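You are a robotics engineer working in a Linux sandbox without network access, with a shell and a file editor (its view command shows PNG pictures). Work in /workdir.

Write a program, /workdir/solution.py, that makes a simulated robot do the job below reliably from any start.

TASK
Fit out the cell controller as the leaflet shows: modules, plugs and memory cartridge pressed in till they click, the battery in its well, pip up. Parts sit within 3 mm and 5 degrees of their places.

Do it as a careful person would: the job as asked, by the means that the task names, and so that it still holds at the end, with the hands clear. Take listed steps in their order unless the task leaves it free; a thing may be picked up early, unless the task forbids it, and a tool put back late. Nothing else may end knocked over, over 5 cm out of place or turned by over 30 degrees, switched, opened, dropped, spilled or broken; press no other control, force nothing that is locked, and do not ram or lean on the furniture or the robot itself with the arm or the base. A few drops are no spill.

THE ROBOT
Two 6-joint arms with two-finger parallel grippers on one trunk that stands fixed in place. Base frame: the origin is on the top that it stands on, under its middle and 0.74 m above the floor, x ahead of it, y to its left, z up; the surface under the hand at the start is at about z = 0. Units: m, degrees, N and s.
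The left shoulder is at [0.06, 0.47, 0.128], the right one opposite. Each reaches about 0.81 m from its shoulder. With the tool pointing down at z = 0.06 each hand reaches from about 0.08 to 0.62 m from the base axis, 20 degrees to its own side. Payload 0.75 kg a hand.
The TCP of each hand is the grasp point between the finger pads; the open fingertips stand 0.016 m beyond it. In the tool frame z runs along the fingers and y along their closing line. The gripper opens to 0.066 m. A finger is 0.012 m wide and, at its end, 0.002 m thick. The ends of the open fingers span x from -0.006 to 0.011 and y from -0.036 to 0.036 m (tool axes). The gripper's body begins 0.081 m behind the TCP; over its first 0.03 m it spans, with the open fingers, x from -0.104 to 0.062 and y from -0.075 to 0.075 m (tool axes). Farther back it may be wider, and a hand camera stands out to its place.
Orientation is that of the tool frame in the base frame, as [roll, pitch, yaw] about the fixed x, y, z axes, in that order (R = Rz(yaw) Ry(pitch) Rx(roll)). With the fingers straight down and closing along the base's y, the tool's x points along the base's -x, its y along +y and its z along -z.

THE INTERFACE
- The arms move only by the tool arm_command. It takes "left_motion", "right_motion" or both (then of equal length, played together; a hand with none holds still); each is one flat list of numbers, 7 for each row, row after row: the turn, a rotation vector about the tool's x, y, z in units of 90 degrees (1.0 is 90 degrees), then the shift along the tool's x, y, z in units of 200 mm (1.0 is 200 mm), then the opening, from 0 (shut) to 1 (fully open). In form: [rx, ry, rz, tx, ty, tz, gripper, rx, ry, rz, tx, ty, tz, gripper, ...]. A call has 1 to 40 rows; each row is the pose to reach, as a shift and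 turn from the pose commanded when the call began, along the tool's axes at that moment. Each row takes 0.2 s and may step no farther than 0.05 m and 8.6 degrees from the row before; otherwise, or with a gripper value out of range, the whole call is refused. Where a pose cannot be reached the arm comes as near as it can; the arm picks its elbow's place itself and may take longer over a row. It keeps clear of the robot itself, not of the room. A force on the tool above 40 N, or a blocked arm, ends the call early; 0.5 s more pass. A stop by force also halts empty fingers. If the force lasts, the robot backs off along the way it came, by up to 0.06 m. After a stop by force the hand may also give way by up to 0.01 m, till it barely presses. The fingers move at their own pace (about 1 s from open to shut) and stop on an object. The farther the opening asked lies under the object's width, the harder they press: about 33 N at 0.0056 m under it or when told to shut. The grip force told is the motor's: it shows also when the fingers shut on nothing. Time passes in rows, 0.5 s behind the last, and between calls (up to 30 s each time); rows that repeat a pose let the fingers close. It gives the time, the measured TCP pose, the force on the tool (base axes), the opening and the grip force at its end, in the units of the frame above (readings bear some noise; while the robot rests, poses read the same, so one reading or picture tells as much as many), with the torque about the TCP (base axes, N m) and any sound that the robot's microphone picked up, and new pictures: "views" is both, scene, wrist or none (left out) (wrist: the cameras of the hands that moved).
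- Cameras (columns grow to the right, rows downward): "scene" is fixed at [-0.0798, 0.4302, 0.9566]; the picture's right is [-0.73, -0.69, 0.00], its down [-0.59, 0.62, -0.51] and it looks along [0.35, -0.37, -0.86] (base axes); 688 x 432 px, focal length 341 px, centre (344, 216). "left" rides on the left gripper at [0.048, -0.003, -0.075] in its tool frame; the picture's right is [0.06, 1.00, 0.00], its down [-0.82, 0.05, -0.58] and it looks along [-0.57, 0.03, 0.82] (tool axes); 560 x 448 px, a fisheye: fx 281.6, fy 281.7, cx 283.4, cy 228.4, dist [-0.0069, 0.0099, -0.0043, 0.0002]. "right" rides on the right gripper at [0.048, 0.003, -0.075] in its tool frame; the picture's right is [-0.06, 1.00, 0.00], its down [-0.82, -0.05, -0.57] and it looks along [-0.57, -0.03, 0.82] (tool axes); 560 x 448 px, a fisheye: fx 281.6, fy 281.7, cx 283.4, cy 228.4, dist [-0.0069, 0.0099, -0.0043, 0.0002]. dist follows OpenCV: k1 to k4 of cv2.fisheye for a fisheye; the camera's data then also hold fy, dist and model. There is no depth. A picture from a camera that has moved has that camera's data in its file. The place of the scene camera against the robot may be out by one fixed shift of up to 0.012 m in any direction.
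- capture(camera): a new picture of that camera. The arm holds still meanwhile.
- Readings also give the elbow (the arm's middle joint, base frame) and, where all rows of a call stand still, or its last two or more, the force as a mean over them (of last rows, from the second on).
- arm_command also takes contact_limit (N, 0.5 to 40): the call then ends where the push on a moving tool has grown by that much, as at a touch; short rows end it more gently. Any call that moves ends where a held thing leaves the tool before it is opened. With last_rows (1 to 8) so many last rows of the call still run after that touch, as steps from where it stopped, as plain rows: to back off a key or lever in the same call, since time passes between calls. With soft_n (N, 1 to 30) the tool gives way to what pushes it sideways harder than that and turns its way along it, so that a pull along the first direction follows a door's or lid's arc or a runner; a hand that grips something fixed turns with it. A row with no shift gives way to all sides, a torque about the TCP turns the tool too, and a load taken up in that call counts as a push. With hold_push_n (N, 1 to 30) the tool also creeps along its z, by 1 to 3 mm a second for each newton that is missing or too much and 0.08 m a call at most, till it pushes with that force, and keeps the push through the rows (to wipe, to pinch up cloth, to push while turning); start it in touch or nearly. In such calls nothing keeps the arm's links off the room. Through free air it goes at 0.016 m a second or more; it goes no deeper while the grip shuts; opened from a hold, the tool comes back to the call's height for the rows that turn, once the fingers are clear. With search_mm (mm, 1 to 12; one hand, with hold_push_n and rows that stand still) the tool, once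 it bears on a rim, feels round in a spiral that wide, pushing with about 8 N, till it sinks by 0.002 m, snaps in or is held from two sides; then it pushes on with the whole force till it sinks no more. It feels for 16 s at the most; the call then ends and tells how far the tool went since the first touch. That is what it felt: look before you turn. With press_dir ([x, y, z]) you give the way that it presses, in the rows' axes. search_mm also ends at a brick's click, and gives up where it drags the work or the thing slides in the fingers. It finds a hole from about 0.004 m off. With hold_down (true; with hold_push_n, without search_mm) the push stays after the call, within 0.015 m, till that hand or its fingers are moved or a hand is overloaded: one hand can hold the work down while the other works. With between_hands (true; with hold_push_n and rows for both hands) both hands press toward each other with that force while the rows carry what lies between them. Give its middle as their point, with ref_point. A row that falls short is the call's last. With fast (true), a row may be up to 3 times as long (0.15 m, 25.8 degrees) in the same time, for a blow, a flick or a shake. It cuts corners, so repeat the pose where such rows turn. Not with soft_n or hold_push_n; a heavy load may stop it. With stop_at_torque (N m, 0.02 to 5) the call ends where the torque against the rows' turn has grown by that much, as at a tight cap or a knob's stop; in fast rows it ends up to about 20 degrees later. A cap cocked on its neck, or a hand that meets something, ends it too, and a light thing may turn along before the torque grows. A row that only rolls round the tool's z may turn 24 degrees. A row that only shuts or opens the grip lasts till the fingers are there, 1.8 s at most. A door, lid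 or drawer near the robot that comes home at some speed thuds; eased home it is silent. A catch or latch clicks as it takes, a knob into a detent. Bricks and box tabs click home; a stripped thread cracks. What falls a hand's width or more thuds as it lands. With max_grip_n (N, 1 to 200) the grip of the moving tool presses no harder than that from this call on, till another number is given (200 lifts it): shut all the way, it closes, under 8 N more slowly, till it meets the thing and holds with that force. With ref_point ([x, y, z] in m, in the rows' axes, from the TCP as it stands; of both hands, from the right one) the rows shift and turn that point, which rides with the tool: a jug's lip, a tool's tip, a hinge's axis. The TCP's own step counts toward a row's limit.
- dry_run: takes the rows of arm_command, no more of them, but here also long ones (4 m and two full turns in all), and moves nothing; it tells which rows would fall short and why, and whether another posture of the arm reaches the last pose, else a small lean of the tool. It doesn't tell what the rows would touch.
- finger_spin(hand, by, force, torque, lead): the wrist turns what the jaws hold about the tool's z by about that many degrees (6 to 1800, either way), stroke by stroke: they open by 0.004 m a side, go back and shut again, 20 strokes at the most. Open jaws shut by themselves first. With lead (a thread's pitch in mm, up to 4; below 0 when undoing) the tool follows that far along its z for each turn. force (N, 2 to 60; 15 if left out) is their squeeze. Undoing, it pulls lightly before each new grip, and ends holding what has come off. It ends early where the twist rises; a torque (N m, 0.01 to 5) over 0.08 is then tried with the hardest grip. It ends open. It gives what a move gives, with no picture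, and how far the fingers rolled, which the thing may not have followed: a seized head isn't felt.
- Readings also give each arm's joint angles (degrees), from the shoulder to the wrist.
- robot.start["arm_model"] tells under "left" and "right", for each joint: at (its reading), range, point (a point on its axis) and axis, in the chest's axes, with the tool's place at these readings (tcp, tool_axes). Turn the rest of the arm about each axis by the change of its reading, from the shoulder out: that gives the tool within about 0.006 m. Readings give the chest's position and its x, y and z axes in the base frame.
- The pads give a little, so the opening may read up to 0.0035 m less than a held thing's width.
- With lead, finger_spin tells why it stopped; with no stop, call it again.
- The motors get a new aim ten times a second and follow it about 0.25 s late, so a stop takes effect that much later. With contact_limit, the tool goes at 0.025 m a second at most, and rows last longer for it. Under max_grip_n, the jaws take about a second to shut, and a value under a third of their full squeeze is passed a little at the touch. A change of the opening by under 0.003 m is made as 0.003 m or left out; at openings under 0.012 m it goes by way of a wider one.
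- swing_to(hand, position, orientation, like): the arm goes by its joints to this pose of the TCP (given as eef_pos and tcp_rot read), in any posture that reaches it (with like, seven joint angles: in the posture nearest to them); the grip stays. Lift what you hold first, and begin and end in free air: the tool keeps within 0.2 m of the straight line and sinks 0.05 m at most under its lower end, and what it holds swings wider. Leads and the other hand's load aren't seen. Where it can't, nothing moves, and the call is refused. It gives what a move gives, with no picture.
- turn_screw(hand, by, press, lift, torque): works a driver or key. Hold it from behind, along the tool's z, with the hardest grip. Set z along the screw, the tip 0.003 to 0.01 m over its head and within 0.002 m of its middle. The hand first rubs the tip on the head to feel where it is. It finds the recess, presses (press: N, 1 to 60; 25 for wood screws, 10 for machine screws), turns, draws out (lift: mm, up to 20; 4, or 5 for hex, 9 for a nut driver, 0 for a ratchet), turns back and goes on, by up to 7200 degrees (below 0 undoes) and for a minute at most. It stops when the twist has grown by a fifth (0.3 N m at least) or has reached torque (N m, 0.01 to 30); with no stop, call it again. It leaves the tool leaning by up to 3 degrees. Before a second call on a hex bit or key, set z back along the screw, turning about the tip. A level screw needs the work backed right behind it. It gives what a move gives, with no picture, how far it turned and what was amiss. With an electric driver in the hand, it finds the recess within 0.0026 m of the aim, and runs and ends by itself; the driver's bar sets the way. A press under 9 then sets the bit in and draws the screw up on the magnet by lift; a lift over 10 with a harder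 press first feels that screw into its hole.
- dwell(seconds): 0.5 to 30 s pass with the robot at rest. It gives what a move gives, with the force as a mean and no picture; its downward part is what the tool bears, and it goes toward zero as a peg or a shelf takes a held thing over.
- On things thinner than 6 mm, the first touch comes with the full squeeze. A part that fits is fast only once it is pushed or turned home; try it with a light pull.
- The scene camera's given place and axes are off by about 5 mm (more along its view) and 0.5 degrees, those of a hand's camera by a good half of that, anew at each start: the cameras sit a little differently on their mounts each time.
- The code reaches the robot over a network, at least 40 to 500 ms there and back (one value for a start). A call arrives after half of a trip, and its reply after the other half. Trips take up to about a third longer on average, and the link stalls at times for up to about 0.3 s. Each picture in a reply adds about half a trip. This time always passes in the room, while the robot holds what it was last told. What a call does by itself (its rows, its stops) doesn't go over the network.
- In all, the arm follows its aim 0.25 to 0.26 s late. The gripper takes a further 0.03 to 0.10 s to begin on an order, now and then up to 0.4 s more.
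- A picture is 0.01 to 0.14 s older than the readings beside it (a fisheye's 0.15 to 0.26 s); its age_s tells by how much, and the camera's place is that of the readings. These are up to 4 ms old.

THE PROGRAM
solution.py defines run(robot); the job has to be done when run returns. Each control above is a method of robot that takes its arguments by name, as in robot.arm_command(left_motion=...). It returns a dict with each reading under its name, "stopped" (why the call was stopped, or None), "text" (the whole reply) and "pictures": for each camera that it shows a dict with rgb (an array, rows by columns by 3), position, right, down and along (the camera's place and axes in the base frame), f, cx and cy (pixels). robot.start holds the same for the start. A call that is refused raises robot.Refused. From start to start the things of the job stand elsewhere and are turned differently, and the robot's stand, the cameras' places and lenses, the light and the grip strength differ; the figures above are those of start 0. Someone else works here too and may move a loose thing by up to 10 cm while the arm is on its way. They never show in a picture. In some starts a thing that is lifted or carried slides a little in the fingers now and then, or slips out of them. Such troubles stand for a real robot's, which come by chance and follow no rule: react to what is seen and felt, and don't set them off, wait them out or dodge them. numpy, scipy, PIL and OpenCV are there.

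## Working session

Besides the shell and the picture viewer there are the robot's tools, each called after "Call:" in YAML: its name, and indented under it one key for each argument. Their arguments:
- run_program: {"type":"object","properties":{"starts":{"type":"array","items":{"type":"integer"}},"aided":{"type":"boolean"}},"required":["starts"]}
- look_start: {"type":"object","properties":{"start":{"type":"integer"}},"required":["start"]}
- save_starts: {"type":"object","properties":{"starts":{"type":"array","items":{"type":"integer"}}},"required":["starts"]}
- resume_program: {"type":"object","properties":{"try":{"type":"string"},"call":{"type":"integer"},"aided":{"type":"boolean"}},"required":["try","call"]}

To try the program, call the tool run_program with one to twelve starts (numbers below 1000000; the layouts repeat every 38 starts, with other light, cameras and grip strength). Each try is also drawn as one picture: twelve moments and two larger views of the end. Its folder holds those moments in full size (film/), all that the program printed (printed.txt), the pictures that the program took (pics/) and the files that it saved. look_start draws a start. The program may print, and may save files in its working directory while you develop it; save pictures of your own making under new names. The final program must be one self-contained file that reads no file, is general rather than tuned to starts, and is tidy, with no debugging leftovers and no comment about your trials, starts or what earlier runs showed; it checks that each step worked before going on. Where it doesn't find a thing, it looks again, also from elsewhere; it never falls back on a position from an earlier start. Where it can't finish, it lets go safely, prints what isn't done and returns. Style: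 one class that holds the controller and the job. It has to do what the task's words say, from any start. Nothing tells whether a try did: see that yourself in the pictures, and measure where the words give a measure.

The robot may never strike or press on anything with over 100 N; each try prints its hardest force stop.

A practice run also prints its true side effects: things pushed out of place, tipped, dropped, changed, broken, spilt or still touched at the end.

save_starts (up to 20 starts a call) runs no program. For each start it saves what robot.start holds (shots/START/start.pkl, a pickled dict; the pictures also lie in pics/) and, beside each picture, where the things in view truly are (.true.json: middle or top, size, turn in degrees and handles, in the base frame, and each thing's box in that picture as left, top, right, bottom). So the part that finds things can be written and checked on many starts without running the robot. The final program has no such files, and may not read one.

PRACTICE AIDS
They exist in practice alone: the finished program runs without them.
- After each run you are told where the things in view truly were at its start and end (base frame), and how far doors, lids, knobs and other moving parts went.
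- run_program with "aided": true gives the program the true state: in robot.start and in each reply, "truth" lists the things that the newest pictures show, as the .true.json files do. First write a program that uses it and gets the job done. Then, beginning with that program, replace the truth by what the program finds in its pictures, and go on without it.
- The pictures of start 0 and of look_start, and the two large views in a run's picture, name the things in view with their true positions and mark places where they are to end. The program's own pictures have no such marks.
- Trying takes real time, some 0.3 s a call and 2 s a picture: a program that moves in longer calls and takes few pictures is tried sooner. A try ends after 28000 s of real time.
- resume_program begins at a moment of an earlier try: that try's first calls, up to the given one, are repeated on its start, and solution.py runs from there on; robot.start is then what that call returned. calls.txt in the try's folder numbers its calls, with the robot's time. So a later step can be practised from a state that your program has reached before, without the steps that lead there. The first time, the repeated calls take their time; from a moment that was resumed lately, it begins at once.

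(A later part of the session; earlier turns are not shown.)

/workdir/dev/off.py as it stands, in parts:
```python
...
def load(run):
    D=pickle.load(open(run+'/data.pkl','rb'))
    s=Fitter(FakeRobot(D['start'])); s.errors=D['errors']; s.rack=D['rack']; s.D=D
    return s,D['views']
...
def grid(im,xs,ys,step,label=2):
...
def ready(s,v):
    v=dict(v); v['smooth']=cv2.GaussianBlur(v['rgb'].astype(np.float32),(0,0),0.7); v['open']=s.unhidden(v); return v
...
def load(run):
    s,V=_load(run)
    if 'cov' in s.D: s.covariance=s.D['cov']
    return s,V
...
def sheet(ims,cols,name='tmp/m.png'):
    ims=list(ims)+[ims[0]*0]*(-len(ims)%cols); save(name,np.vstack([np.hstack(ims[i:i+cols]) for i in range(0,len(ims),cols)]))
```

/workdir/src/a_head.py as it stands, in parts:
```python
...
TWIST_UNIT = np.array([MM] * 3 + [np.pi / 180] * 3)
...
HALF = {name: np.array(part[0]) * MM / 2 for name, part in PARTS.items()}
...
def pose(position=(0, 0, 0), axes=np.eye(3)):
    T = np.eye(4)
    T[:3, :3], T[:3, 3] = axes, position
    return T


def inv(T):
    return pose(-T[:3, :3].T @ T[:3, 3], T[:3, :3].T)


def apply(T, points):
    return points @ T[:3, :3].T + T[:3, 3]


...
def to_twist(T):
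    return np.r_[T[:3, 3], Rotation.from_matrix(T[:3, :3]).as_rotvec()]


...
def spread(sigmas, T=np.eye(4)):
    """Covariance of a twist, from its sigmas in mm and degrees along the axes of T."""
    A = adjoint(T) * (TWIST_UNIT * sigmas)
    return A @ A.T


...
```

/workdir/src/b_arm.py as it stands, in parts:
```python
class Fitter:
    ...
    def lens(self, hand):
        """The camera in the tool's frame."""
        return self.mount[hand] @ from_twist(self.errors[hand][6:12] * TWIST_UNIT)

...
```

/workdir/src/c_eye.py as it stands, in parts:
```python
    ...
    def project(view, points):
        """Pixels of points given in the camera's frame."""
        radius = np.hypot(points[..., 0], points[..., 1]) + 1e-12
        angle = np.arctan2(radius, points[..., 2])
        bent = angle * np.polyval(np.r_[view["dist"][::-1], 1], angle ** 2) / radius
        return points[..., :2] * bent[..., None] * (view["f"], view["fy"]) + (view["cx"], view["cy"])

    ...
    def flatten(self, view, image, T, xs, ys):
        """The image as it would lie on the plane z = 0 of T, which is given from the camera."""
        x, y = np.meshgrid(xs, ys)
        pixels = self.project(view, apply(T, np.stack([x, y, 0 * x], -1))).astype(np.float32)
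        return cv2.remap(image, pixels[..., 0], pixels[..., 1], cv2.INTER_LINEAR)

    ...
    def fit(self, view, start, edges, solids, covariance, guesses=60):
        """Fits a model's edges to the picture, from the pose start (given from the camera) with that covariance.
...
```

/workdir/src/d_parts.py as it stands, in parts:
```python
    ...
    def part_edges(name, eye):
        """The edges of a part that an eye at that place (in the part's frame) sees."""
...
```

Call:
run_program:
  starts: [1,8]
  aided: true

```text
start 1: the program ran to its end; ended at 1331 s after 637 calls; force stops 4, the hardest at 44 N; side effects: none; picture: runs/014_start1/film.png
truly, at the start (base frame, m): backup battery middle [0.118, 0.17, 0.013], turned -84.0 degrees; power module middle [0.35, 0.156, 0.022], turned -74.0 degrees; processor module middle [0.43, 0.332, 0.022], turned -140.0 degrees; input module middle [0.284, 0.252, 0.013], turned 108.0 degrees; output module middle [0.287, -0.261, 0.013], turned 150.0 degrees; analogue module middle [0.407, -0.375, 0.013], turned 20.0 degrees; safety module middle [0.401, -0.189, 0.013], turned 74.0 degrees; blue terminal plug middle [0.393, -0.273, 0.007], turned 173.0 degrees; red terminal plug middle [0.253, 0.133, 0.007], turned 151.0 degrees; green terminal plug middle [0.124, -0.351, 0.007], turned -166.0 degrees; yellow terminal plug middle [0.329, -0.464, 0.007], turned -9.0 degrees; orange supply plug middle [0.358, 0.282, 0.007], turned 57.0 degrees; memory cartridge middle [0.183, 0.244, 0.006], turned 109.0 degrees; leaflet middle [0.569, -0.033, 0.133], turned -92.0 degrees
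truly, at the end (base frame, m): backup battery middle [0.211, 0.021, 0.013], turned 125.0 degrees; power module middle [0.29, 0.016, 0.05], turned -90.0 degrees; processor module middle [0.295, -0.033, 0.041], turned -90.0 degrees; input module middle [0.204, -0.048, 0.029], turned -154.0 degrees; output module middle [0.295, -0.101, 0.042], turned -90.0 degrees; analogue module middle [0.295, -0.134, 0.041], turned -90.0 degrees; safety module middle [0.295, -0.166, 0.041], turned -90.0 degrees; red terminal plug middle [0.409, -0.05, 0.01], turned 39.0 degrees; green terminal plug middle [0.289, -0.137, 0.08], turned -91.0 degrees; yellow terminal plug middle [0.289, -0.165, 0.073], turned -90.0 degrees; orange supply plug middle [0.284, 0.016, 0.081], turned -90.0 degrees; memory cartridge middle [0.288, -0.023, 0.075], turned -89.0 degrees; leaflet middle [0.569, -0.033, 0.133], turned -92.0 degrees

start 8: the program ran to its end; ended at 1268 s after 619 calls; force stops 0; side effects: none; picture: runs/014_start8/film.png
truly, at the start (base frame, m): backup battery middle [0.14, 0.181, 0.013], turned -172.0 degrees; power module middle [0.45, 0.458, 0.022], turned 26.0 degrees; processor module middle [0.375, 0.213, 0.022], turned -156.0 degrees; input module middle [0.41, 0.326, 0.013], turned 154.0 degrees; output module middle [0.11, -0.052, 0.013], turned -80.0 degrees; analogue module middle [0.211, -0.298, 0.013], turned -45.0 degrees; safety module middle [0.325, -0.248, 0.013], turned 163.0 degrees; blue terminal plug middle [0.328, 0.061, 0.007], turned 58.0 degrees; red terminal plug middle [0.379, -0.133, 0.007], turned -82.0 degrees; green terminal plug middle [0.377, -0.335, 0.007], turned -18.0 degrees; yellow terminal plug middle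 [0.297, -0.413, 0.007], turned 12.0 degrees; orange supply plug middle [0.081, 0.217, 0.007], turned -152.0 degrees; memory cartridge middle [0.167, 0.266, 0.006], turned 102.0 degrees; leaflet middle [0.556, 0.035, 0.133], turned -97.0 degrees
truly, at the end (base frame, m): backup battery middle [0.14, 0.181, 0.013], turned -172.0 degrees; power module middle [0.245, 0.117, 0.041], turned -90.0 degrees; processor module middle [0.245, 0.068, 0.041], turned -91.0 degrees; input module middle [0.245, 0.028, 0.041], turned -90.0 degrees; output module middle [0.245, -0.003, 0.041], turned -90.0 degrees; analogue module middle [0.245, -0.034, 0.041], turned -90.0 degrees; safety module middle [0.245, -0.065, 0.041], turned -90.0 degrees; blue terminal plug middle [0.239, 0.028, 0.072], turned -90.0 degrees; red terminal plug middle [0.239, -0.003, 0.072], turned -91.0 degrees; green terminal plug middle [0.239, -0.034, 0.072], turned -90.0 degrees; yellow terminal plug middle [0.239, -0.065, 0.072], turned -90.0 degrees; orange supply plug middle [0.237, 0.117, 0.072], turned -90.0 degrees; memory cartridge middle [0.238, 0.078, 0.075], turned -90.0 degrees; leaflet middle [0.556, 0.035, 0.133], turned -97.0 degrees
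backup battery it is not where it was
```

```bash
cd /workdir && sed -n '/^FIT power/,/^END power/p;/^FIT input/,/^END input/p;/^FIT orange/,/^END orange/p;/^FIT memory/,/^END memory/p;/^FIT blue/,/^END blue/p' runs/014_start8/log.txt | cut -c1-170; grep -h "click\|^END" runs/014_start8/log.txt | cut -c1-150
```

```text
FIT power module left
hover power module 0.68 0.78 [ 1.745  1.579  0.    -0.     0.     0.09 ] marks 7.8
down [ 0.414 -0.072  0.018 -0.062 -0.185  0.088]
shut 0.0514 33.3 [2.0, 0.5, 5.9]
grip power module 0.81 0.82 [-0.983  0.296 -0.133 -0.184 -0.098 -0.076] [ 0.633  0.352 17.937]
grip power module 0.81 0.81 [ 0.13  -0.01   0.025 -0.062 -0.241  0.096] [ 0.686  0.362 17.963]
rack 0.69 [ 0.207 -0.507 -0.372  0.041  0.015 -0.099]
off [-1.986  0.475 36.468 -0.148  0.501 -0.126] true [0.246, 0.117, 0.107]
grip power module 0.79 0.80 [ 0.08  -0.017 -0.108  0.069  0.109  0.035] [ 0.8    0.324 17.855]
rack 0.74 [ 0.258  0.44   0.672  0.278 -0.07  -0.111]
off [  0.046  -1.885 -15.382  -0.339   0.233   0.148] true [0.243, 0.116, 0.055]
grip power module 0.80 0.80 [-0.017  0.032  0.018 -0.097 -0.062 -0.013] [ 0.763  0.386 17.873]
rack 0.73 [ 0.735 -0.389  0.141  0.132 -0.063  0.01 ]
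off [ -1.766   1.671 -14.61    0.129   0.236  -0.211] true [0.246, 0.118, 0.056]
grip power module 0.78 0.78 [ 0.009 -0.037 -0.02   0.064  0.074  0.014] [ 0.795  0.329 17.852]
rack 0.74 [-0.344  0.347 -0.434  0.269  0.065 -0.058]
off [  0.466  -1.217 -14.41   -0.288  -0.081   0.096] true [0.244, 0.116, 0.056]
push 0 [-0.027  0.564  5.666  0.268 -0.13  -0.07 ] [-0.2, -0.7, 14.1] 
push 4 [ 0.043  0.401  4.974  0.267 -0.227 -0.047] [0.6, 1.3, 16.9] 
push 8 [-0.022  0.206  4.529  0.235 -0.27  -0.063] [-0.2, 1.9, 17.4] 
push 12 [-0.022  0.206  4.529  0.235 -0.27  -0.063] [-2.8, 6.4, 14.9] 
push 16 [-0.01   0.212  4.491  0.239 -0.278 -0.063] [0.1, 1.3, 18.5] 
push 20 [-0.08   0.286  4.227  0.133 -0.367 -0.058] [-0.9, 2.5, 18.7] 
push 24 [-0.346  0.285  0.418 -0.065 -0.024 -0.05 ] [-0.8, 3.3, 18.1] heard: snap
push 28 [-0.346  0.285  0.418 -0.065 -0.024 -0.05 ] [1.2, -0.9, 22.6] 
push 32 [-0.01   0.333  0.421 -0.026 -0.099 -0.06 ] [0.3, 1.4, 24.7] 
push 36 [-0.01   0.333  0.421 -0.026 -0.099 -0.06 ] [-0.8, 2.3, 30.3] 
END power module False [0.245, 0.117, 0.041] -90.0 0 [0.245 0.117 0.041] -89.83334914243035
FIT input module left
hover input module 0.41 0.71 [ 1.584  0.528 -0.    -0.    -0.    -0.101] marks 4.3
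down [ 0.16   0.634  0.071 -0.076 -0.122  0.144]
shut 0.0511 32.7 [-1.5, 2.8, 4.6]
grip input module 0.72 0.74 [-0.238  0.366 -0.599 -0.124  0.007 -0.029] [ 1.225  0.405 17.814]
grip input module 0.80 0.81 [-0.123  0.01   0.118 -0.135  0.233 -0.046] [ 1.175  0.456 17.926]
rack 0.64 [-0.051  0.491 -0.287  0.116 -0.107 -0.057]
off [ 0.692 -1.152 36.204 -0.371 -0.304  0.259] true [0.244, 0.026, 0.107]
grip input module 0.77 0.79 [-0.058 -0.049 -0.741 -0.012  0.527 -0.049] [ 1.282  0.41  17.174]
rack 0.52 [ 0.716 -0.322  0.641 -0.07  -0.316 -0.057]
off [ -0.566   1.19  -13.81    0.126  -0.409   0.213] true [0.246, 0.028, 0.056]
grip input module 0.80 0.79 [-0.043 -0.009  0.008 -0.032  0.158 -0.045] [ 1.287  0.409 17.178]
rack 0.54 [ 0.243 -0.299 -0.552  0.073 -0.297  0.03 ]
off [ -0.321   1.082 -14.339  -0.142  -0.169   0.026] true [0.246, 0.027, 0.056]
grip input module 0.81 0.81 [ 0.022 -0.014 -0.015  0.006  0.045 -0.04 ] [ 1.323  0.393 17.162]
rack 0.52 [ 0.161 -0.244 -0.451 -0.104 -0.276  0.021]
off [ -0.05    0.435 -14.875   0.243   0.068   0.059] true [0.245, 0.027, 0.055]
push 0 [-0.342  1.172  6.328 -0.156 -0.162  0.035] [0.2, -0.8, 11.4] 
push 4 [-0.224  1.081  5.653 -0.162 -0.252  0.043] [-0.1, -1.4, 15.0] 
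push 8 [-0.356  0.959  4.778 -0.194 -0.387  0.055] [-1.1, 2.7, 12.5] 
push 12 [-0.456  0.958  4.677 -0.194 -0.387  0.056] [1.4, -3.0, 16.0] 
push 16 [-0.545  0.922  4.472 -0.144 -0.509  0.055] [-2.0, 6.0, 13.6] 
push 20 [-0.535  0.926  4.429 -0.141 -0.515  0.055] [0.8, 0.1, 17.7] 
push 24 [-0.588  0.918  1.135 -0.148 -0.498  0.055] [-2.0, 4.9, 14.1] heard: snap
push 28 [-0.581  0.706  0.718 -0.126 -0.436  0.084] [-0.2, -1.6, 22.0] 
push 32 [-0.581  0.706  0.718 -0.126 -0.436  0.084] [-2.5, 2.2, 27.3] 
push 36 [-0.581  0.706  0.718 -0.126 -0.436  0.084] [-4.4, 11.1, 25.6] 
END input module False [0.245, 0.028, 0.041] -90.0 0 [0.245 0.028 0.041] -89.83334914243035
FIT orange supply plug left
hover orange supply plug 0.80 0.56 [ 4.41  -1.831 -0.    -0.    -0.     0.028] marks 3.9
hover orange supply plug 0.79 0.63 [ 0.567  1.    -0.     0.     0.    -0.306] marks 4.1
down [ 0.569 -0.567 -0.359  0.024  0.158  0.133]
shut 0.0289 32.8 [0.5, -3.2, 8.0]
grip orange supply plug 0.64 0.79 [ 0.431  0.206  2.35  -0.141 -2.954 -0.008] [ 0.97   0.253 21.447]
grip orange supply plug 0.48 0.89 [-2.463  0.154  1.353  0.188  5.575 -0.081] [ 0.587  0.334 22.605]
rack 0.55 [ 0.983  0.396 -0.174  0.131  0.598 -0.069] module 0.61 [-0.039 -0.184 -0.01   0.002  0.014  0.084]
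off [-1.765  1.418 17.793 -0.133  5.205  0.239] true [0.235, 0.118, 0.099]
grip orange supply plug 0.79 0.78 [ 0.188 -0.131 -0.399  0.074  0.048 -0.016] [ 0.794  0.173 22.206]
rack 0.61 [0.809 0.026 0.334 0.043 0.656 0.049] module 0.75 [-0.013 -0.16  -0.038 -0.003  0.004  0.138]
off [0.837 1.215 6.965 0.255 0.01  0.035] true [0.237, 0.118, 0.088]
grip orange supply plug 0.80 0.81 [-0.068  0.278  0.116 -0.024  0.094  0.034] [ 0.763  0.461 22.321]
rack 0.60 [1.264 0.245 0.407 0.151 0.494 0.035] module 0.71 [-0.019 -0.171 -0.029 -0.001  0.01  -0.04 ]
off [-0.67   0.081  6.535 -0.335  0.314  0.203] true [0.235, 0.116, 0.088]
grip orange supply plug 0.75 0.75 [-0.001 -0.153  0.019  0.066  0.008  0.002] [ 0.766  0.283 22.34 ]
rack 0.59 [ 0.524 -0.104 -0.147  0.007  0.64   0.049] module 0.69 [ 0.003 -0.111 -0.035 -0.003  0.006  0.094]
off [ 1.313  1.161  7.172  0.09  -0.092  0.026] true [0.237, 0.117, 0.088]
push 0 [ 0.942  0.06   7.186 -0.411 -0.113  0.101] [-0.2, -0.9, 14.8] 
push 4 [ 1.183 -0.042  6.737 -0.482 -0.195  0.101] [0.3, 1.1, 17.3] 
push 8 [ 1.136 -0.175  5.829 -0.643 -0.271  0.101] [0.1, -0.1, 17.7] 
push 12 [ 1.174 -0.164  5.817 -0.645 -0.37   0.103] [0.4, -1.2, 19.9] 
push 16 [ 1.179 -0.17   5.768 -0.651 -0.373  0.104] [-2.1, 6.1, 16.5] 
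push 20 [ 1.189 -0.182  5.67  -0.664 -0.38   0.105] [0.2, -0.1, 20.9] 
push 24 [ 1.199 -0.195  5.572 -0.677 -0.387  0.106] [-0.4, 1.3, 24.0] 
push 28 [ 1.124  0.314  4.899 -0.607 -0.408  0.118] [-2.1, 4.4, 25.8] 
push 32 [ 1.132  0.306  4.761 -0.615 -0.412  0.119] [-1.0, 3.7, 29.3] 
push 36 [ 0.958  0.755  1.274 -0.164 -0.197  0.213] [-2.2, 4.6, 29.5] heard: snap
END orange supply plug False [0.237, 0.117, 0.072] -90.0 2 [0.237 0.117 0.068] 0.16665085756965275
FIT memory cartridge left
hover memory cartridge 0.80 0.76 [ 4.297  1.831 -0.     0.     0.     0.312] marks 0.3
hover memory cartridge 0.80 0.74 [ 0.4   -0.38   0.     0.     0.    -0.274] marks -0.0
down [ 0.161  0.257 -0.605 -0.022  0.01  -0.198]
shut 0.0207 32.5 [1.4, -2.0, 6.3]
grip memory cartridge 0.70 0.73 [-0.462  0.124  0.347 -0.025  0.101 -0.005] [ 1.777  0.133 20.622]
grip memory cartridge 0.75 0.83 [ 0.599 -0.009 -0.597  0.026 -0.06  -0.071] [ 2.355  0.112 20.028]
rack 0.55 [-0.615  0.765 -1.095 -0.106  0.029  0.109] module 0.55 [-0.25  -0.118 -0.067  0.005  0.025 -0.348]
off [-0.026 -1.14  18.332  0.131 -0.27   0.478] true [0.237, 0.078, 0.101]
grip memory cartridge 0.84 0.89 [ 0.208  0.052 -0.47  -0.006 -0.153 -0.019] [ 2.509  0.166 19.564]
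rack 0.57 [-0.002  0.441  0.204 -0.128  0.034  0.309] module 0.50 [-0.288 -0.17  -0.026  0.01   0.009 -0.468]
off [-0.471  0.709  4.513 -0.205 -0.027  0.063] true [0.239, 0.078, 0.087]
grip memory cartridge 0.87 0.89 [ 0.195 -0.007 -0.294 -0.018 -0.157  0.001] [ 2.65   0.164 19.277]
rack 0.52 [-0.369 -0.036 -0.561 -0.185 -0.345  0.266] module 0.43 [-0.53  -0.215 -0.04   0.011  0.035 -0.463]
off [0.29  1.378 5.897 0.151 0.711 0.078] true [0.24, 0.078, 0.088]
grip memory cartridge 0.87 0.89 [ 0.111 -0.012 -0.183 -0.002 -0.137 -0.014] [ 2.715  0.152 19.1  ]
rack 0.56 [-0.396  0.366 -0.633 -0.121  0.131  0.231] module 0.52 [-0.307 -0.106 -0.083  0.003  0.012 -0.445]
off [-0.347  0.575  5.112 -0.167 -0.371 -0.042] true [0.239, 0.078, 0.087]
push 0 [ 0.303  0.461 10.371  0.273 -0.432  0.156] [-0.9, 1.9, 17.1] 
push 4 [ 0.497  0.382  8.883  0.273 -0.531  0.172] [-1.4, 3.2, 17.2] 
push 8 [ 0.499  0.384  8.683  0.273 -0.531  0.172] [-1.3, 2.9, 17.8] 
push 12 [ 0.48   0.206  7.539  0.271 -0.623  0.188] [-0.3, 1.5, 16.8] heard: snap
push 16 [ 0.396  0.025  6.852  0.241 -0.664  0.209] [-0.6, 3.1, 16.1] 
push 20 [ 0.399  0.015  6.789  0.256 -0.696  0.224] [0.2, -0.5, 21.3] 
push 24 [ 0.399  0.015  6.789  0.256 -0.696  0.224] [-0.2, 0.6, 28.0] 
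push 28 [ 0.446  0.037  6.79   0.262 -0.708  0.224] [-0.8, 2.5, 31.8] 
push 32 [ 0.553  0.087  6.6    0.294 -0.778  0.224] [-0.1, 1.7, 32.9] 
push 36 [ 0.581  0.101  6.601  0.297 -0.786  0.224] [-1.1, 4.1, 36.8] 
END memory cartridge False [0.238, 0.078, 0.075] -90.0 0 [0.238 0.077 0.07 ] -89.83334914243035
FIT blue terminal plug left
hover blue terminal plug 0.49 0.84 [ 2.764 -1.035  0.    -0.    -0.    -0.337] marks 4.1
down [ 0.516  0.688  0.531  0.173  0.182 -0.052]
shut 0.0307 32.8 [2.6, -3.4, 8.2]
grip blue terminal plug 0.75 0.74 [-0.562  0.331  0.884 -0.1   -0.672  0.12 ] [ 0.819  0.365 18.561]
grip blue terminal plug 0.70 0.75 [ 0.359  0.079 -1.078  0.01   0.218 -0.042] [ 1.248  0.44  17.479]
rack 0.63 [-0.517  0.765 -0.737 -0.031 -0.109 -0.102] module 0.70 [-0.019  0.138 -0.057  0.002  0.002  0.033]
off [ 0.389 -1.579 21.544 -0.002 -0.345  0.175] true [0.238, 0.027, 0.1]
grip blue terminal plug 0.76 0.79 [ 0.334  0.008 -0.63  -0.03  -0.027  0.023] [ 1.574  0.459 16.85 ]
rack 0.65 [ 0.209 -0.42   0.796 -0.14  -0.385  0.007] module 0.70 [-0.072  0.087 -0.048  0.001  0.022  0.062]
off [-0.902  2.176  6.189  0.253  0.426 -0.202] true [0.241, 0.028, 0.084]
grip blue terminal plug 0.76 0.82 [ 0.327 -0.022 -0.518 -0.004 -0.129  0.035] [ 1.863  0.439 16.335]
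rack 0.64 [-0.29   0.579 -0.028 -0.039 -0.185 -0.017] module 0.71 [-0.088  0.112 -0.068 -0.001  0.018  0.071]
off [-0.321 -1.01   7.248 -0.119  0.134 -0.011] true [0.238, 0.028, 0.085]
grip blue terminal plug 0.78 0.78 [ 0.018 -0.049 -0.043 -0.017 -0.1    0.057] [ 1.852  0.397 16.295]
rack 0.64 [-0.202 -0.654  0.366 -0.134 -0.352 -0.045] module 0.70 [-0.093  0.137 -0.068  0.001  0.019  0.059]
off [-0.628  2.207  6.269  0.185  0.406  0.183] true [0.241, 0.028, 0.084]
push 0 [ 1.011  1.034  8.703  0.068 -0.186  0.013] [1.0, -0.8, 16.0] 
push 4 [ 0.963  1.022  7.64   0.122 -0.318  0.014] [0.1, 0.0, 16.0] 
push 8 [ 0.951  1.051  7.553  0.241 -0.61   0.018] [0.4, -0.6, 17.1] 
push 12 [ 0.887  1.034  6.458  0.325 -0.816  0.02 ] [0.6, 0.1, 16.3] 
push 16 [ 0.748  0.984  5.191  0.268 -0.675  0.02 ] [-0.1, 3.7, 14.2] heard: snap
push 20 [ 0.727  0.977  5.     0.259 -0.654  0.02 ] [0.8, -0.4, 19.1] 
push 24 [ 0.825  0.915  4.672  0.252 -0.704  0.029] [0.7, 1.1, 22.5] 
push 28 [ 0.859  0.836  4.55   0.266 -0.739  0.034] [-0.7, -1.6, 27.4] 
push 32 [ 0.847  0.832  4.445  0.261 -0.728  0.04 ] [-1.8, 7.0, 28.2] 
push 36 [ 0.843  0.843  4.446  0.261 -0.728  0.041] [-2.8, 8.6, 30.0] 
END blue terminal plug False [0.239, 0.028, 0.072] -90.0 1 [0.239 0.028 0.068] -89.83334914243035
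END power module False [0.245, 0.117, 0.041] -90.0 0 [0.245 0.117 0.041] -89.83334914243035
END processor module False [0.245, 0.068, 0.041] -90.0 0 [0.245 0.068 0.041] -89.83334914243035
END input module False [0.245, 0.028, 0.041] -90.0 0 [0.245 0.028 0.041] -89.83334914243035
END output module False [0.245, -0.003, 0.041] -90.0 0 [ 0.245 -0.003  0.041] -89.83334914243035
END analogue module False [0.245, -0.034, 0.041] -90.0 0 [ 0.245 -0.034  0.041] -89.83334914243035
END safety module False [0.245, -0.065, 0.041] -90.0 0 [ 0.245 -0.065  0.041] -89.83334914243035
END orange supply plug False [0.237, 0.117, 0.072] -90.0 2 [0.237 0.117 0.068] 0.16665085756965275
END memory cartridge False [0.238, 0.078, 0.075] -90.0 0 [0.238 0.077 0.07 ] -89.83334914243035
END blue terminal plug False [0.239, 0.028, 0.072] -90.0 1 [0.239 0.028 0.068] -89.83334914243035
END red terminal plug False [0.239, -0.003, 0.072] -91.0 1 [ 0.239 -0.003  0.068] -89.83334914243035
END green terminal plug False [0.239, -0.034, 0.072] -90.0 0 [ 0.239 -0.034  0.068] -89.83334914243035
END yellow terminal plug False [0.239, -0.065, 0.072] -90.0 0 [ 0.239 -0.065  0.068] -89.83334914243035
```

View /workdir/runs/014_start8/film.png

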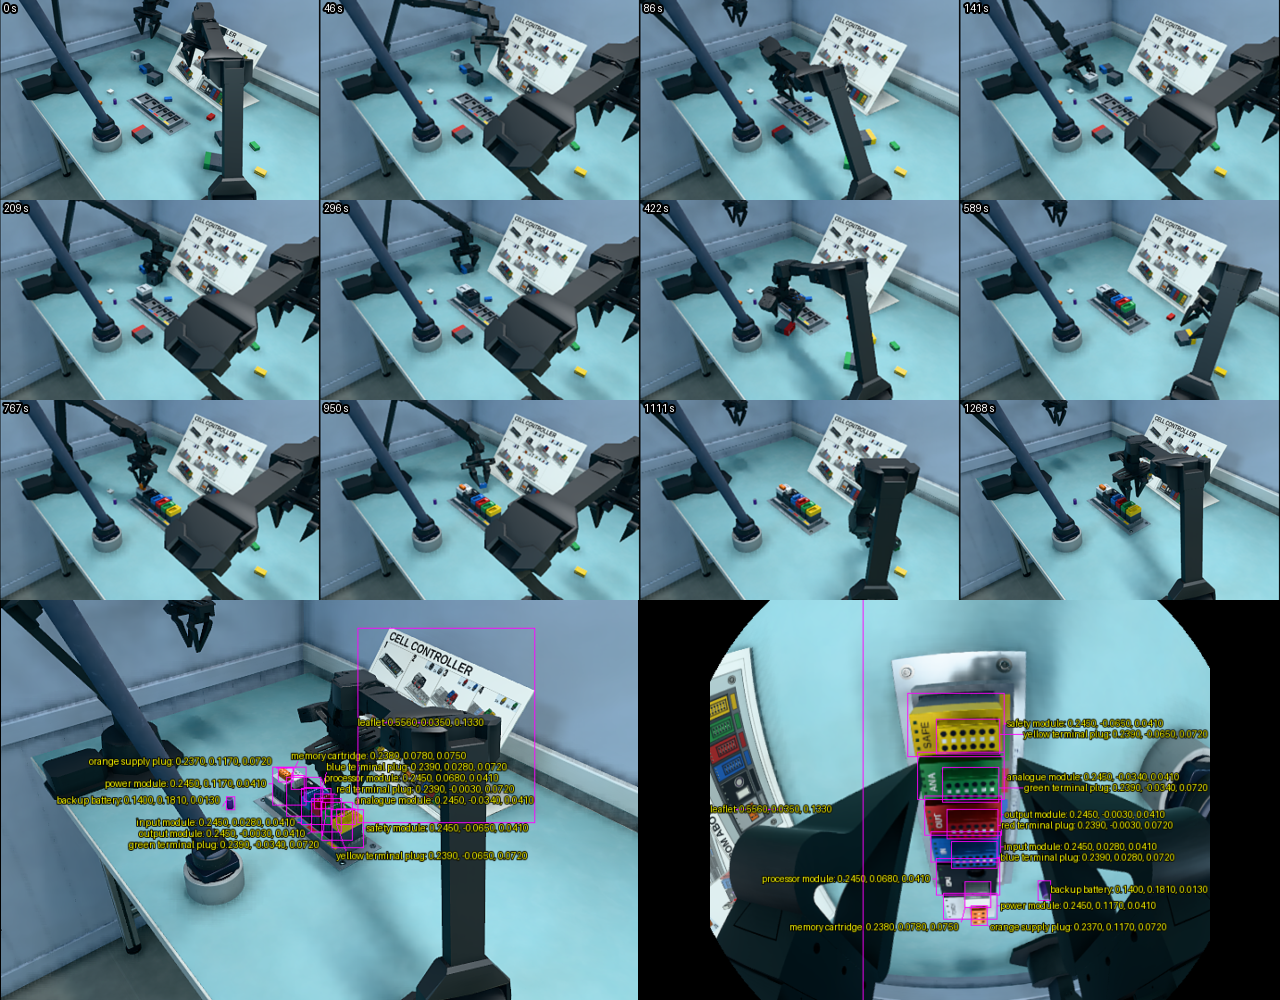

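```bash
cd /workdir; sed -n '/^FIT power/,/^END power/p;/^FIT output/,/^END output/p;/^FIT green/,/^END green/p' runs/014_start1/log.txt | grep -v "^push \(4\|8\|12\|20\|28\) " | cut -c1-150; grep "^plan\|TROUBLE\|snap" runs/014_start1/log.txt | cut -c1-120; grep -A3 "battery" runs/014_start8/log.txt | cut -c1-150
```

```text
FIT power module left
hover power module 0.70 0.82 [-26.243  -0.866  -0.     -0.      0.     -0.506] marks 20.3
hover power module 0.83 0.89 [0.429 1.145 0.    0.    0.    0.357] marks 13.5
down [-0.652 -0.068 -0.903  0.001  0.072  0.068]
shut 0.0517 33.2 [2.2, -1.2, 5.9]
grip power module 0.86 0.87 [-1.164  0.087 -0.967 -0.008 -0.376  0.188] [ 1.31   0.098 18.454]
grip power module 0.81 0.81 [-0.082  0.037  0.075  0.109  0.02  -0.001] [ 1.235  0.1   18.529]
rack 0.74 [-0.794  0.798 -0.04   0.156  0.109 -0.064]
off [-1.008 -0.177 35.733 -0.312 -0.122  0.174] true [0.295, 0.017, 0.106]
grip power module 0.78 0.78 [ 0.05  -0.044 -0.159  0.05   0.044  0.021] [ 1.299  0.041 18.369]
rack 0.75 [ 0.548  0.422  0.219  0.079 -0.027 -0.087]
off [ -1.251   0.698 -16.796   0.143   0.261  -0.062] true [0.295, 0.017, 0.053]
grip power module 0.74 0.75 [-0.008  0.038  0.011  0.057  0.043 -0.008] [ 1.305  0.061 18.38 ]
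rack 0.70 [-0.622  0.822 -0.118  0.129  0.142 -0.12 ]
off [  0.722  -1.406 -16.847  -0.186  -0.059   0.051] true [0.294, 0.016, 0.053]
grip power module 0.79 0.79 [-0.02  -0.005 -0.021 -0.082  0.011  0.03 ] [ 1.288  0.083 18.358]
rack 0.74 [ 0.104 -0.132 -0.181  0.027  0.081 -0.152]
off [ -1.413   1.253 -16.258   0.052   0.24   -0.053] true [0.296, 0.017, 0.054]
push 0 [ 0.65  -0.715  9.863  0.076 -0.356 -0.454] [-0.1, 0.7, 18.1] 
push 16 [ 0.795 -0.825  9.889  0.255 -0.773 -0.503] [0.2, 0.9, 21.4] 
push 24 [ 0.783 -0.831  9.941  0.257 -0.777 -0.503] [0.4, -0.4, 27.2] 
push 32 [ 0.712 -0.848  9.94   0.254 -0.77  -0.496] [-5.5, 10.9, 32.9] 
push 36 [ 0.782 -0.807  9.942  0.262 -0.789 -0.362] [-3.4, 4.6, -2.5] stops so far: 1, the hardest at 40 N | stopped in row 2 (left hand): the force o
END power module False [0.294, 0.016, 0.049] -89.0 4 [0.296 0.011 0.041] -90.97647906126416
FIT output module right
hover output module 0.59 0.83 [ 1.934  1.187  0.     0.     0.    -0.099] marks 10.3
down [ 1.066 -0.705  0.832  0.096  0.112  0.364]
shut 0.051 33.1 [0.5, -1.2, 5.3]
grip output module 0.88 0.91 [-1.28   0.282  0.616 -0.109  0.014  0.056] [-0.784  0.316 18.284]
grip output module 0.38 0.53 [-1.959 -0.125 -3.789 -0.018  3.441  0.671] [-1.648  0.194 14.509]
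rack 0.66 [ 0.036 -0.682  0.077 -0.23   0.085 -0.183]
off [ 3.507  2.115 40.222  0.092 -3.626 -1.143] true [0.297, -0.107, 0.094]
grip output module 0.36 0.52 [ 0.243  0.14  -3.885 -0.302  3.21  -0.144] [-0.588  0.414 10.692]
rack 0.55 [-0.302 -0.224  0.488 -0.057 -0.073 -0.026]
off [-1.741  0.053  0.24  -0.295 -1.925 -0.647] true [0.295, -0.103, 0.049]
grip output module 0.43 0.41 [-0.835 -0.054 -0.182  0.025  0.182 -0.025] [-1.389  0.356 10.513]
rack 0.57 [ 0.143 -0.241  0.08  -0.078 -0.095 -0.03 ]
off [-7.961  0.381 -3.269  0.397  1.307  0.042] true [0.295, -0.1, 0.046]
grip output module 0.42 0.42 [ 0.145  0.013 -0.259  0.029  0.17  -0.083] [-1.212  0.366 10.258]
rack 0.56 [ 0.126 -0.133  0.092 -0.102 -0.104 -0.12 ]
off [-7.514  0.279 -3.273  0.627  1.37   0.178] true [0.295, -0.1, 0.046]
push 0 [-5.729  0.169 21.932  1.124  2.066  0.277] [-7.9, -9.8, 30.4] stops so far: 1, the hardest at 40 N
END output module False [0.295, -0.101, 0.042] -90.0 6 [ 0.293 -0.109  0.041] -90.97647906126416
FIT green terminal plug right
hover green terminal plug 0.74 0.75 [ 0.95   3.381  0.    -0.    -0.    -0.793] marks 3.8
down [ 0.611 -0.676 -0.86   0.015  0.183  0.37 ]
shut 0.0308 32.9 [0.0, 1.2, 9.2]
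grip green terminal plug 0.73 0.80 [-0.616  0.124  1.143 -0.065 -0.364  0.086] [-0.011  0.147 20.41 ]
grip green terminal plug 0.76 0.77 [-0.233  0.114  0.177 -0.087  0.096  0.154] [-0.21   0.293 20.587]
rack 0.58 [ 0.815  0.772  0.224 -0.411  0.464 -0.186] module 0.71 [ 0.457 -0.136 -0.015 -0.006 -0.004  0.053]
off [-1.139 -0.085 20.186  0.636 -0.355 -0.164] true [0.289, -0.133, 0.099]
grip green terminal plug 0.68 0.73 [-0.125 -0.163  0.264 -0.054  0.172  0.162] [-0.274  0.149 20.851]
rack 0.56 [ 0.313  0.607 -0.076 -0.374  0.3   -0.026] module 0.69 [ 0.846 -0.12  -0.006 -0.004 -0.018  0.03 ]
off [-1.031  0.646  8.446  0.331  0.306 -0.369] true [0.29, -0.134, 0.088]
grip green terminal plug 0.65 0.69 [-0.168 -0.076  0.467 -0.019  0.082  0.071] [-0.412  0.08  21.319]
rack 0.56 [ 0.314  0.476 -0.787 -0.497  0.115  0.032] module 0.74 [ 0.938 -0.176 -0.006 -0.004 -0.019 -0.019]
off [-0.912  0.912  6.759  0.292  0.305 -0.176] true [0.29, -0.134, 0.086]
grip green terminal plug 0.67 0.70 [-0.156  0.034  0.25  -0.001  0.013  0.027] [-0.563  0.114 21.569]
rack 0.56 [ 0.642  0.321 -0.868 -0.452  0.266  0.08 ] module 0.69 [ 0.744 -0.225 -0.017 -0.005 -0.016  0.015]
off [-0.617  0.986  7.237  0.091 -0.063 -0.289] true [0.29, -0.134, 0.087]
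push 0 [-1.997  2.128 10.631  0.517  0.544 -0.289] [-0.4, -0.2, 17.9] stops so far: 3, the hardest at 44 N
push 16 [-2.2    1.841  9.681  0.764  0.98  -0.19 ] [-4.1, -4.8, 21.9] stops so far: 3, the hardest at 44 N
push 24 [-2.153  1.812  9.581  0.764  0.98  -0.19 ] [-1.4, -2.7, 30.2] stops so far: 3, the hardest at 44 N
push 32 [-2.248  1.74   9.519  0.761  1.089 -0.091] [-3.7, -5.7, 34.5] stops so far: 3, the hardest at 44 N
push 36 [-2.307  1.663  9.523  0.692  1.138 -0.086] [-8.0, -12.0, 34.1] stops so far: 3, the hardest at 44 N
END green terminal plug False [0.289, -0.137, 0.08] -91.0 18 [ 0.287 -0.139  0.068] -90.97647906126416
plan power module left tilt 35 [0.355 0.148] [0.324 0.149 0.029] 1 cpu 0.4
plan processor module left tilt 35 [0.437 0.324] [0.326 0.111 0.029] 1 cpu 0.8
push 36 [-0.461  0.452  0.788 -0.016 -0.067  0.134] [-1.7, 5.1, 29.1] heard: snap | stops so far: 1, the hardest at 40 N
plan input module left tilt 35 [0.291 0.247] [0.174 0.014 0.029] 1 cpu 0.6
plan input module left tilt 0 [0.174 0.014] [ 0.2   -0.065  0.029] 1 cpu 1.6
plan input module left tilt 0 [ 0.2   -0.065] [ 0.197 -0.077  0.029] 1 cpu 1.5
plan input module left tilt 0 [ 0.197 -0.077] [ 0.194 -0.076  0.029] 1 cpu 1.5
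plan input module left tilt 0 [ 0.194 -0.076] [ 0.204 -0.053  0.029] 1 cpu 1.6
plan output module right tilt -55 [ 0.282 -0.266] [ 0.293 -0.276  0.029] 1 cpu 1.0
plan analogue module right tilt 0 [ 0.4   -0.381] [ 0.299 -0.266  0.013] 0 cpu 2.1
plan analogue module right tilt -55 [ 0.299 -0.266] [ 0.307 -0.294  0.029] 1 cpu 1.0
push 32 [-1.128 -0.651 -0.238 -0.061  0.307 -0.074] [-0.8, -0.4, 19.9] heard: snap | stops so far: 2, the hardest at 44 
plan safety module right tilt 35 [ 0.397 -0.196] [ 0.391 -0.18   0.029] 1 cpu 0.4
push 28 [-0.368  0.347 -0.981  0.093  0.266  0.13 ] [-2.8, -1.3, 14.5] heard: snap | stops so far: 2, the hardest at 44 
plan backup battery left tilt 0 [0.123 0.168] [0.211 0.024 0.013] 1 cpu 3.7
plan backup battery left tilt 0 [0.211 0.024] [0.214 0.019 0.013] 1 cpu 3.1
plan backup battery left tilt 0 [0.214 0.019] [0.215 0.003 0.012] 1 cpu 2.9
plan backup battery left tilt 0 [0.215 0.003] [0.2   0.019 0.012] 1 cpu 3.2
plan backup battery left tilt 0 [0.2   0.019] [0.213 0.016 0.012] 1 cpu 3.1
plan orange supply plug left tilt 0 [0.364 0.275] [0.327 0.093 0.007] 0 cpu 1.7
plan orange supply plug left tilt -55 [0.327 0.093] [0.371 0.079 0.01 ] 1 cpu 1.1
push 28 [-1.234 -0.319 10.665 -0.893 -0.277 -0.071] [-3.9, 7.6, 29.5] heard: snap | stops so far: 2, the hardest at 44 N
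plan memory cartridge left tilt 35 [0.19 0.24] [0.181 0.107 0.013] 1 cpu 0.3
push 24 [ 0.488 -1.036  6.659  0.383 -0.547  0.033] [-5.8, 11.3, 17.3] heard: snap | stops so far: 3, the hardest at 44 
plan red terminal plug left tilt 0 [0.257 0.128] [0.257 0.103 0.007] 0 cpu 1.1
plan red terminal plug left tilt -55 [0.257 0.103] [ 0.421 -0.076  0.01 ] 1 cpu 0.5
plan red terminal plug left tilt -20 [ 0.421 -0.076] [ 0.409 -0.039  0.01 ] 1 cpu 0.8
plan red terminal plug left tilt -20 [ 0.409 -0.039] [ 0.377 -0.061  0.01 ] 1 cpu 0.8
plan red terminal plug left tilt -20 [ 0.377 -0.061] [ 0.412 -0.058  0.01 ] 1 cpu 0.8
plan green terminal plug right tilt 20 [ 0.118 -0.353] [ 0.206 -0.201  0.007] 0 cpu 1.0
plan green terminal plug right tilt -55 [ 0.206 -0.201] [ 0.202 -0.169  0.01 ] 1 cpu 0.7
plan yellow terminal plug right tilt 0 [ 0.321 -0.469] [ 0.26  -0.247  0.007] 0 cpu 2.2
plan yellow terminal plug right tilt -55 [ 0.26  -0.247] [ 0.251 -0.249  0.01 ] 1 cpu 0.7
push 36 [ 0.462 -0.002 -3.661  0.063 -0.247 -0.362] [-0.8, -0.3, 19.4] heard: snap | stops so far: 4, the hardest at 44 
inspect backup battery (0.7582322955131531, np.float64(0.5406126936262995), 1.0)
FIT backup battery left
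hover backup battery 0.85 0.45 [-1.049 -0.215  0.    -0.    -0.    -0.   ] marks 1.0
TROUBLE backup battery it is not where it was
inspect orange supply plug (0.7873826026916504, np.float64(0.5494352183534961), np.float64(0.903467781750184))
plan orange supply plug left tilt 0 [0.083 0.216] [0.147 0.122 0.007] 0 cpu 1.7
hover orange supply plug 0.83 0.61 [ 0.    -0.681  0.546 -1.395 -0.    -0.   ] marks 4.1
```

```bash
cd /workdir && cat > dev/q5.py <<'E'
exec(open('dev/off.py').read())
ims=[]
for k,names in ((8,('orange','memory','blue')),(1,('green','power','output'))):
    s,V=load(f'runs/014_start{k}')
    for nm in names:
        W=[v for v in V if v['tag']=='measure_grip' and v['part'].startswith(nm)]
        v=ready(s,W[-2]); n,grip=W[-1]['held']; lens=s.lens(v['hand'])
        g=(255*(v['rgb']/255)**.6).astype(np.uint8); M=inv(lens)@grip
        c=s.project(v,M[:3,3]); S=4 if 'module' not in n else 2.2; A=np.array([[S,0,280-S*c[0]],[0,S,280-S*c[1]]])
        im=cv2.warpAffine(g,A,(560,560),flags=cv2.INTER_CUBIC)
        for u in s.project(v,apply(M,s.part_edges(n,inv(M)[:3,3])[:,:3]))*S+A[:,2]: cv2.circle(im,np.int32(u*16),14,(255,0,255),-1,cv2.LINE_AA,4)
        ims.append(np.ascontiguousarray(im[::-1,::-1]))
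sheet(ims,3)
E
python3 dev/q5.py && echo ok
```

```text
ok
```

View /workdir/tmp/m.png

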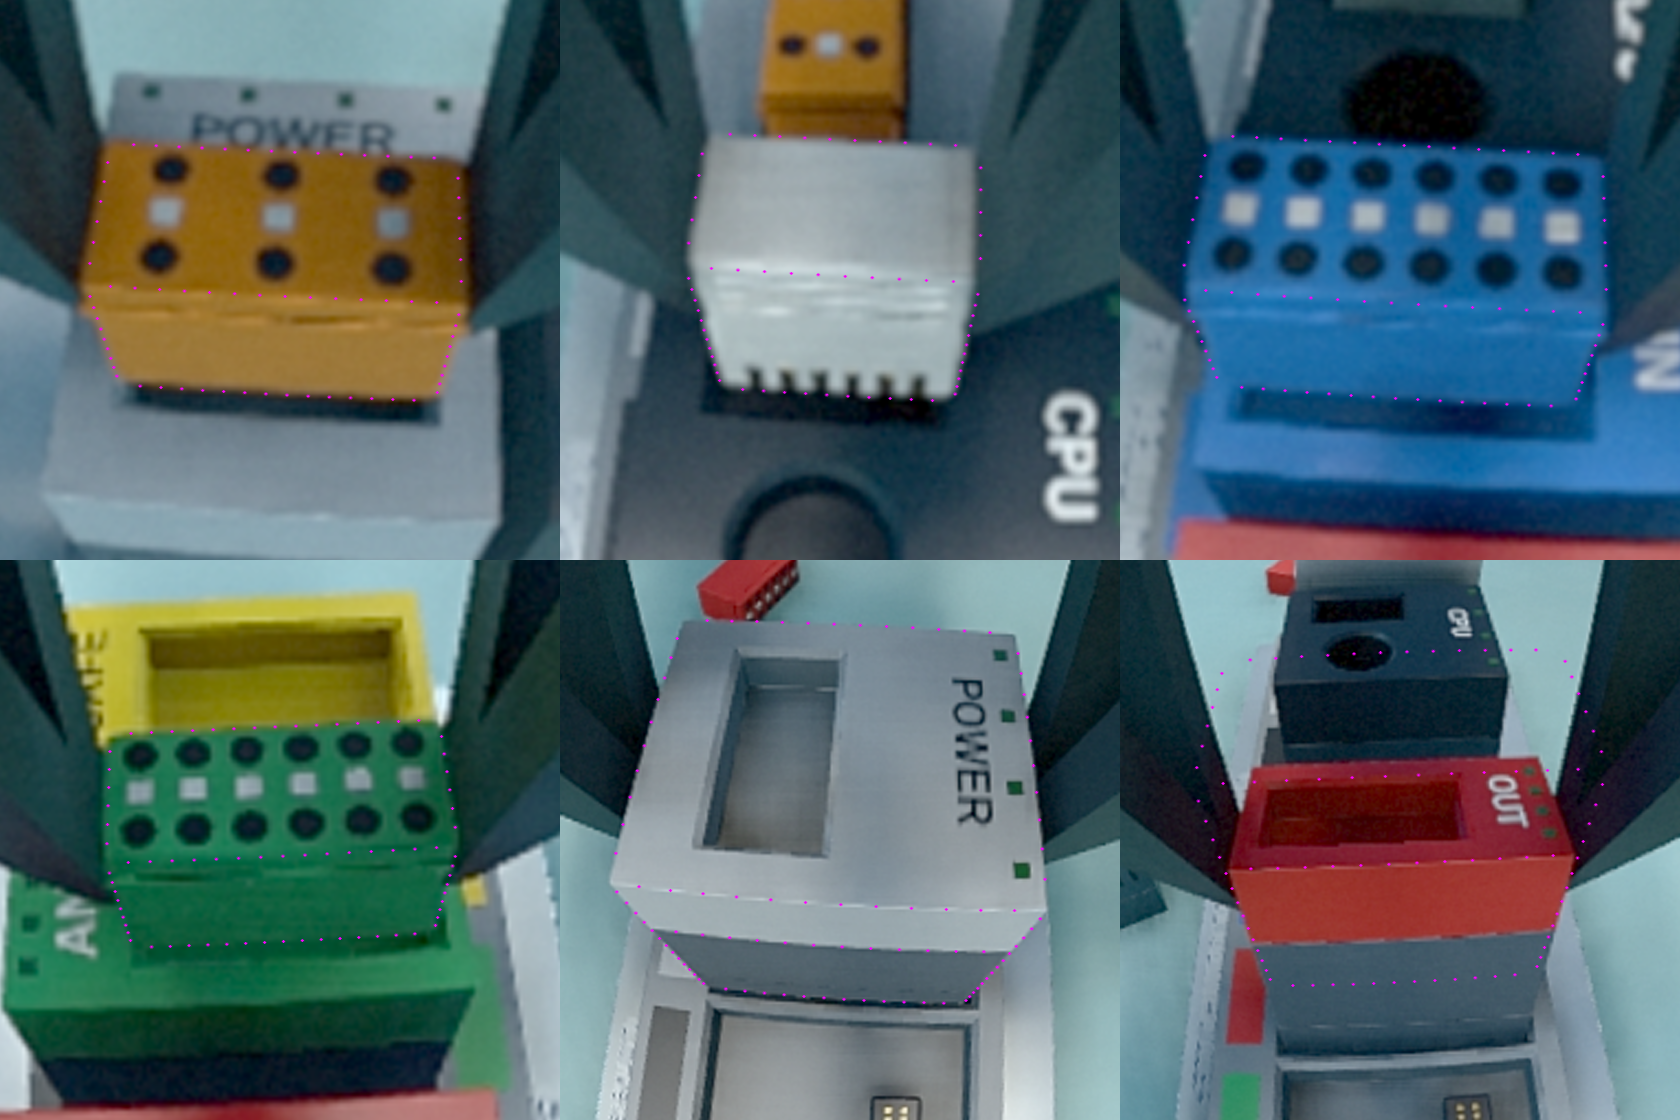

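```bash
cd /workdir && cat > dev/q6.py <<'E'
exec(open('dev/off.py').read())
import collections
acc=collections.defaultdict(list)
for run in ('014_start8','014_start1'):
    s,V=load(f'runs/{run}'); last=None
    for v in V:
        if v['tag']!='measure_grip': last=None; continue
        n,grip=v['held']
        if grip[2,2]>-.99 or last==n: continue
        last=n; v=ready(s,v); v['open'][:]=True; lens=s.lens(v['hand'])
        M,_,sc=s.fit(v,inv(lens)@grip,lambda eye:s.part_edges(n,eye),[],spread([1.5,.5,1.5,.4,.5,.4],inv(grip)@pose(.012*Z)))
        print(run[-1],n[:8],'%.2f'%sc,(to_twist(lens@M@inv(grip))/TWIST_UNIT).round(1),end=' | ')
        r=0.03 if 'module' in n else 0.018
        im=s.flatten(v,v['rgb'],M@pose(HALF[n]*Z),np.linspace(-r,r,400),np.linspace(r,-r,400)).astype(float)
        im=255*(im/np.percentile(im[100:300,150:250],98))**.7
        acc['term' if 'terminal' in n else 'io' if HALF[n][0]==.013 else n].append(im)
ims=[]
for k,x in acc.items():
    r=0.03 if 'module' in k or k=='io' else 0.018
    ims.append(grid(np.mean(x,0) if 'batt' not in k else x[0],np.linspace(-r,r,400),np.linspace(r,-r,400),.005,1))
sheet(ims,4)
E
python3 dev/q6.py
```

```text
8 power mo 0.74 [-0.9  0.2 -0.3 -0.2 -0.1 -0.1] | 8 processo 0.73 [-0.3  0.3 -0.6 -0.2  0.  -0.1] | 8 input mo 0.60 [ 0.   0.3 -1.1 -0.2 -0.2 -0. ] | 8 output m 0.75 [ 0.4  0.4  0.1  0.  -0.1 -0. ] | 8 analogue 0.71 [-0.8  0.2  0.1 -0.1  0.1  0.2] | 8 safety m 0.76 [-0.2  0.1 -0.1 -0.3 -0.1  0.2] | 8 orange s 0.62 [-0.3  0.2  0.8 -0.  -0.1 -0. ] | 8 memory c 0.74 [-0.7  0.3  0.8  0.2  0.2 -0.1] | 8 blue ter 0.70 [-0.4  0.3  0.6 -0.1 -0.7  0.1] | 8 red term 0.54 [-0.5  0.   0.8 -0.1 -0.3 -0.1] | 8 green te 0.66 [-0.5  0.3  1.1 -0.  -0.4  0.1] | 8 yellow t 0.60 [-0.8  0.3  0.6 -0.  -0.4  0. ] | 1 power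 mo 0.86 [-1.1  0.1 -1.1 -0.  -0.4  0.2] | 1 processo 0.77 [-0.2  0.1 -0.9 -0.   0.  -0.3] | 1 input mo 0.79 [-0.9  0.2 -0.1  0.1 -0.1 -0.2] | 1 input mo 0.79 [ 0.5  0.1  0.6  0.1 -0.  -0.4] | 1 input mo 0.77 [-1.4  0.1 -0.2 -0.1 -0.2 -0.1] | 1 input mo 0.76 [-0.4  0.1  0.5 -0.1 -0.2  0. ] | 1 output m 0.75 [-1.2  0.3  0.3 -0.  -0.   0.1] | 1 analogue 0.74 [-1.   0.3  0.5 -0.2  0.  -0. ] | 1 safety m 0.76 [-1.6 -0.   0.4 -0.3 -0.1  0.2] | 1 backup b 0.61 [-1.9  0.   1.5  0.  -0.2 -0. ] | 1 backup b 0.63 [-0.5  0.   0.9 -0.  -0.4 -0. ] | 1 backup b 0.64 [-1.1 -0.1  1.1 -0.1 -0.2 -0. ] | 1 backup b 0.62 [-0.7  0.1  0.7 -0.  -0.2  0. ] | 1 backup b 0.63 [-0.6  0.1  0.9  0.1 -0.2  0. ] | 1 orange s 0.64 [-0.   0.1 -0.3  0.   0.1 -0.2] | 1 memory c 0.74 [-0.9 -0.1  1.   0.1 -0.1 -0. ] | 1 green te 0.78 [-0.9  0.3  1.7  0.  -0.3  0.1] | 1 yellow t 0.54 [-0.9  0.2  1.2  0.  -0.2  0. ] | 
```

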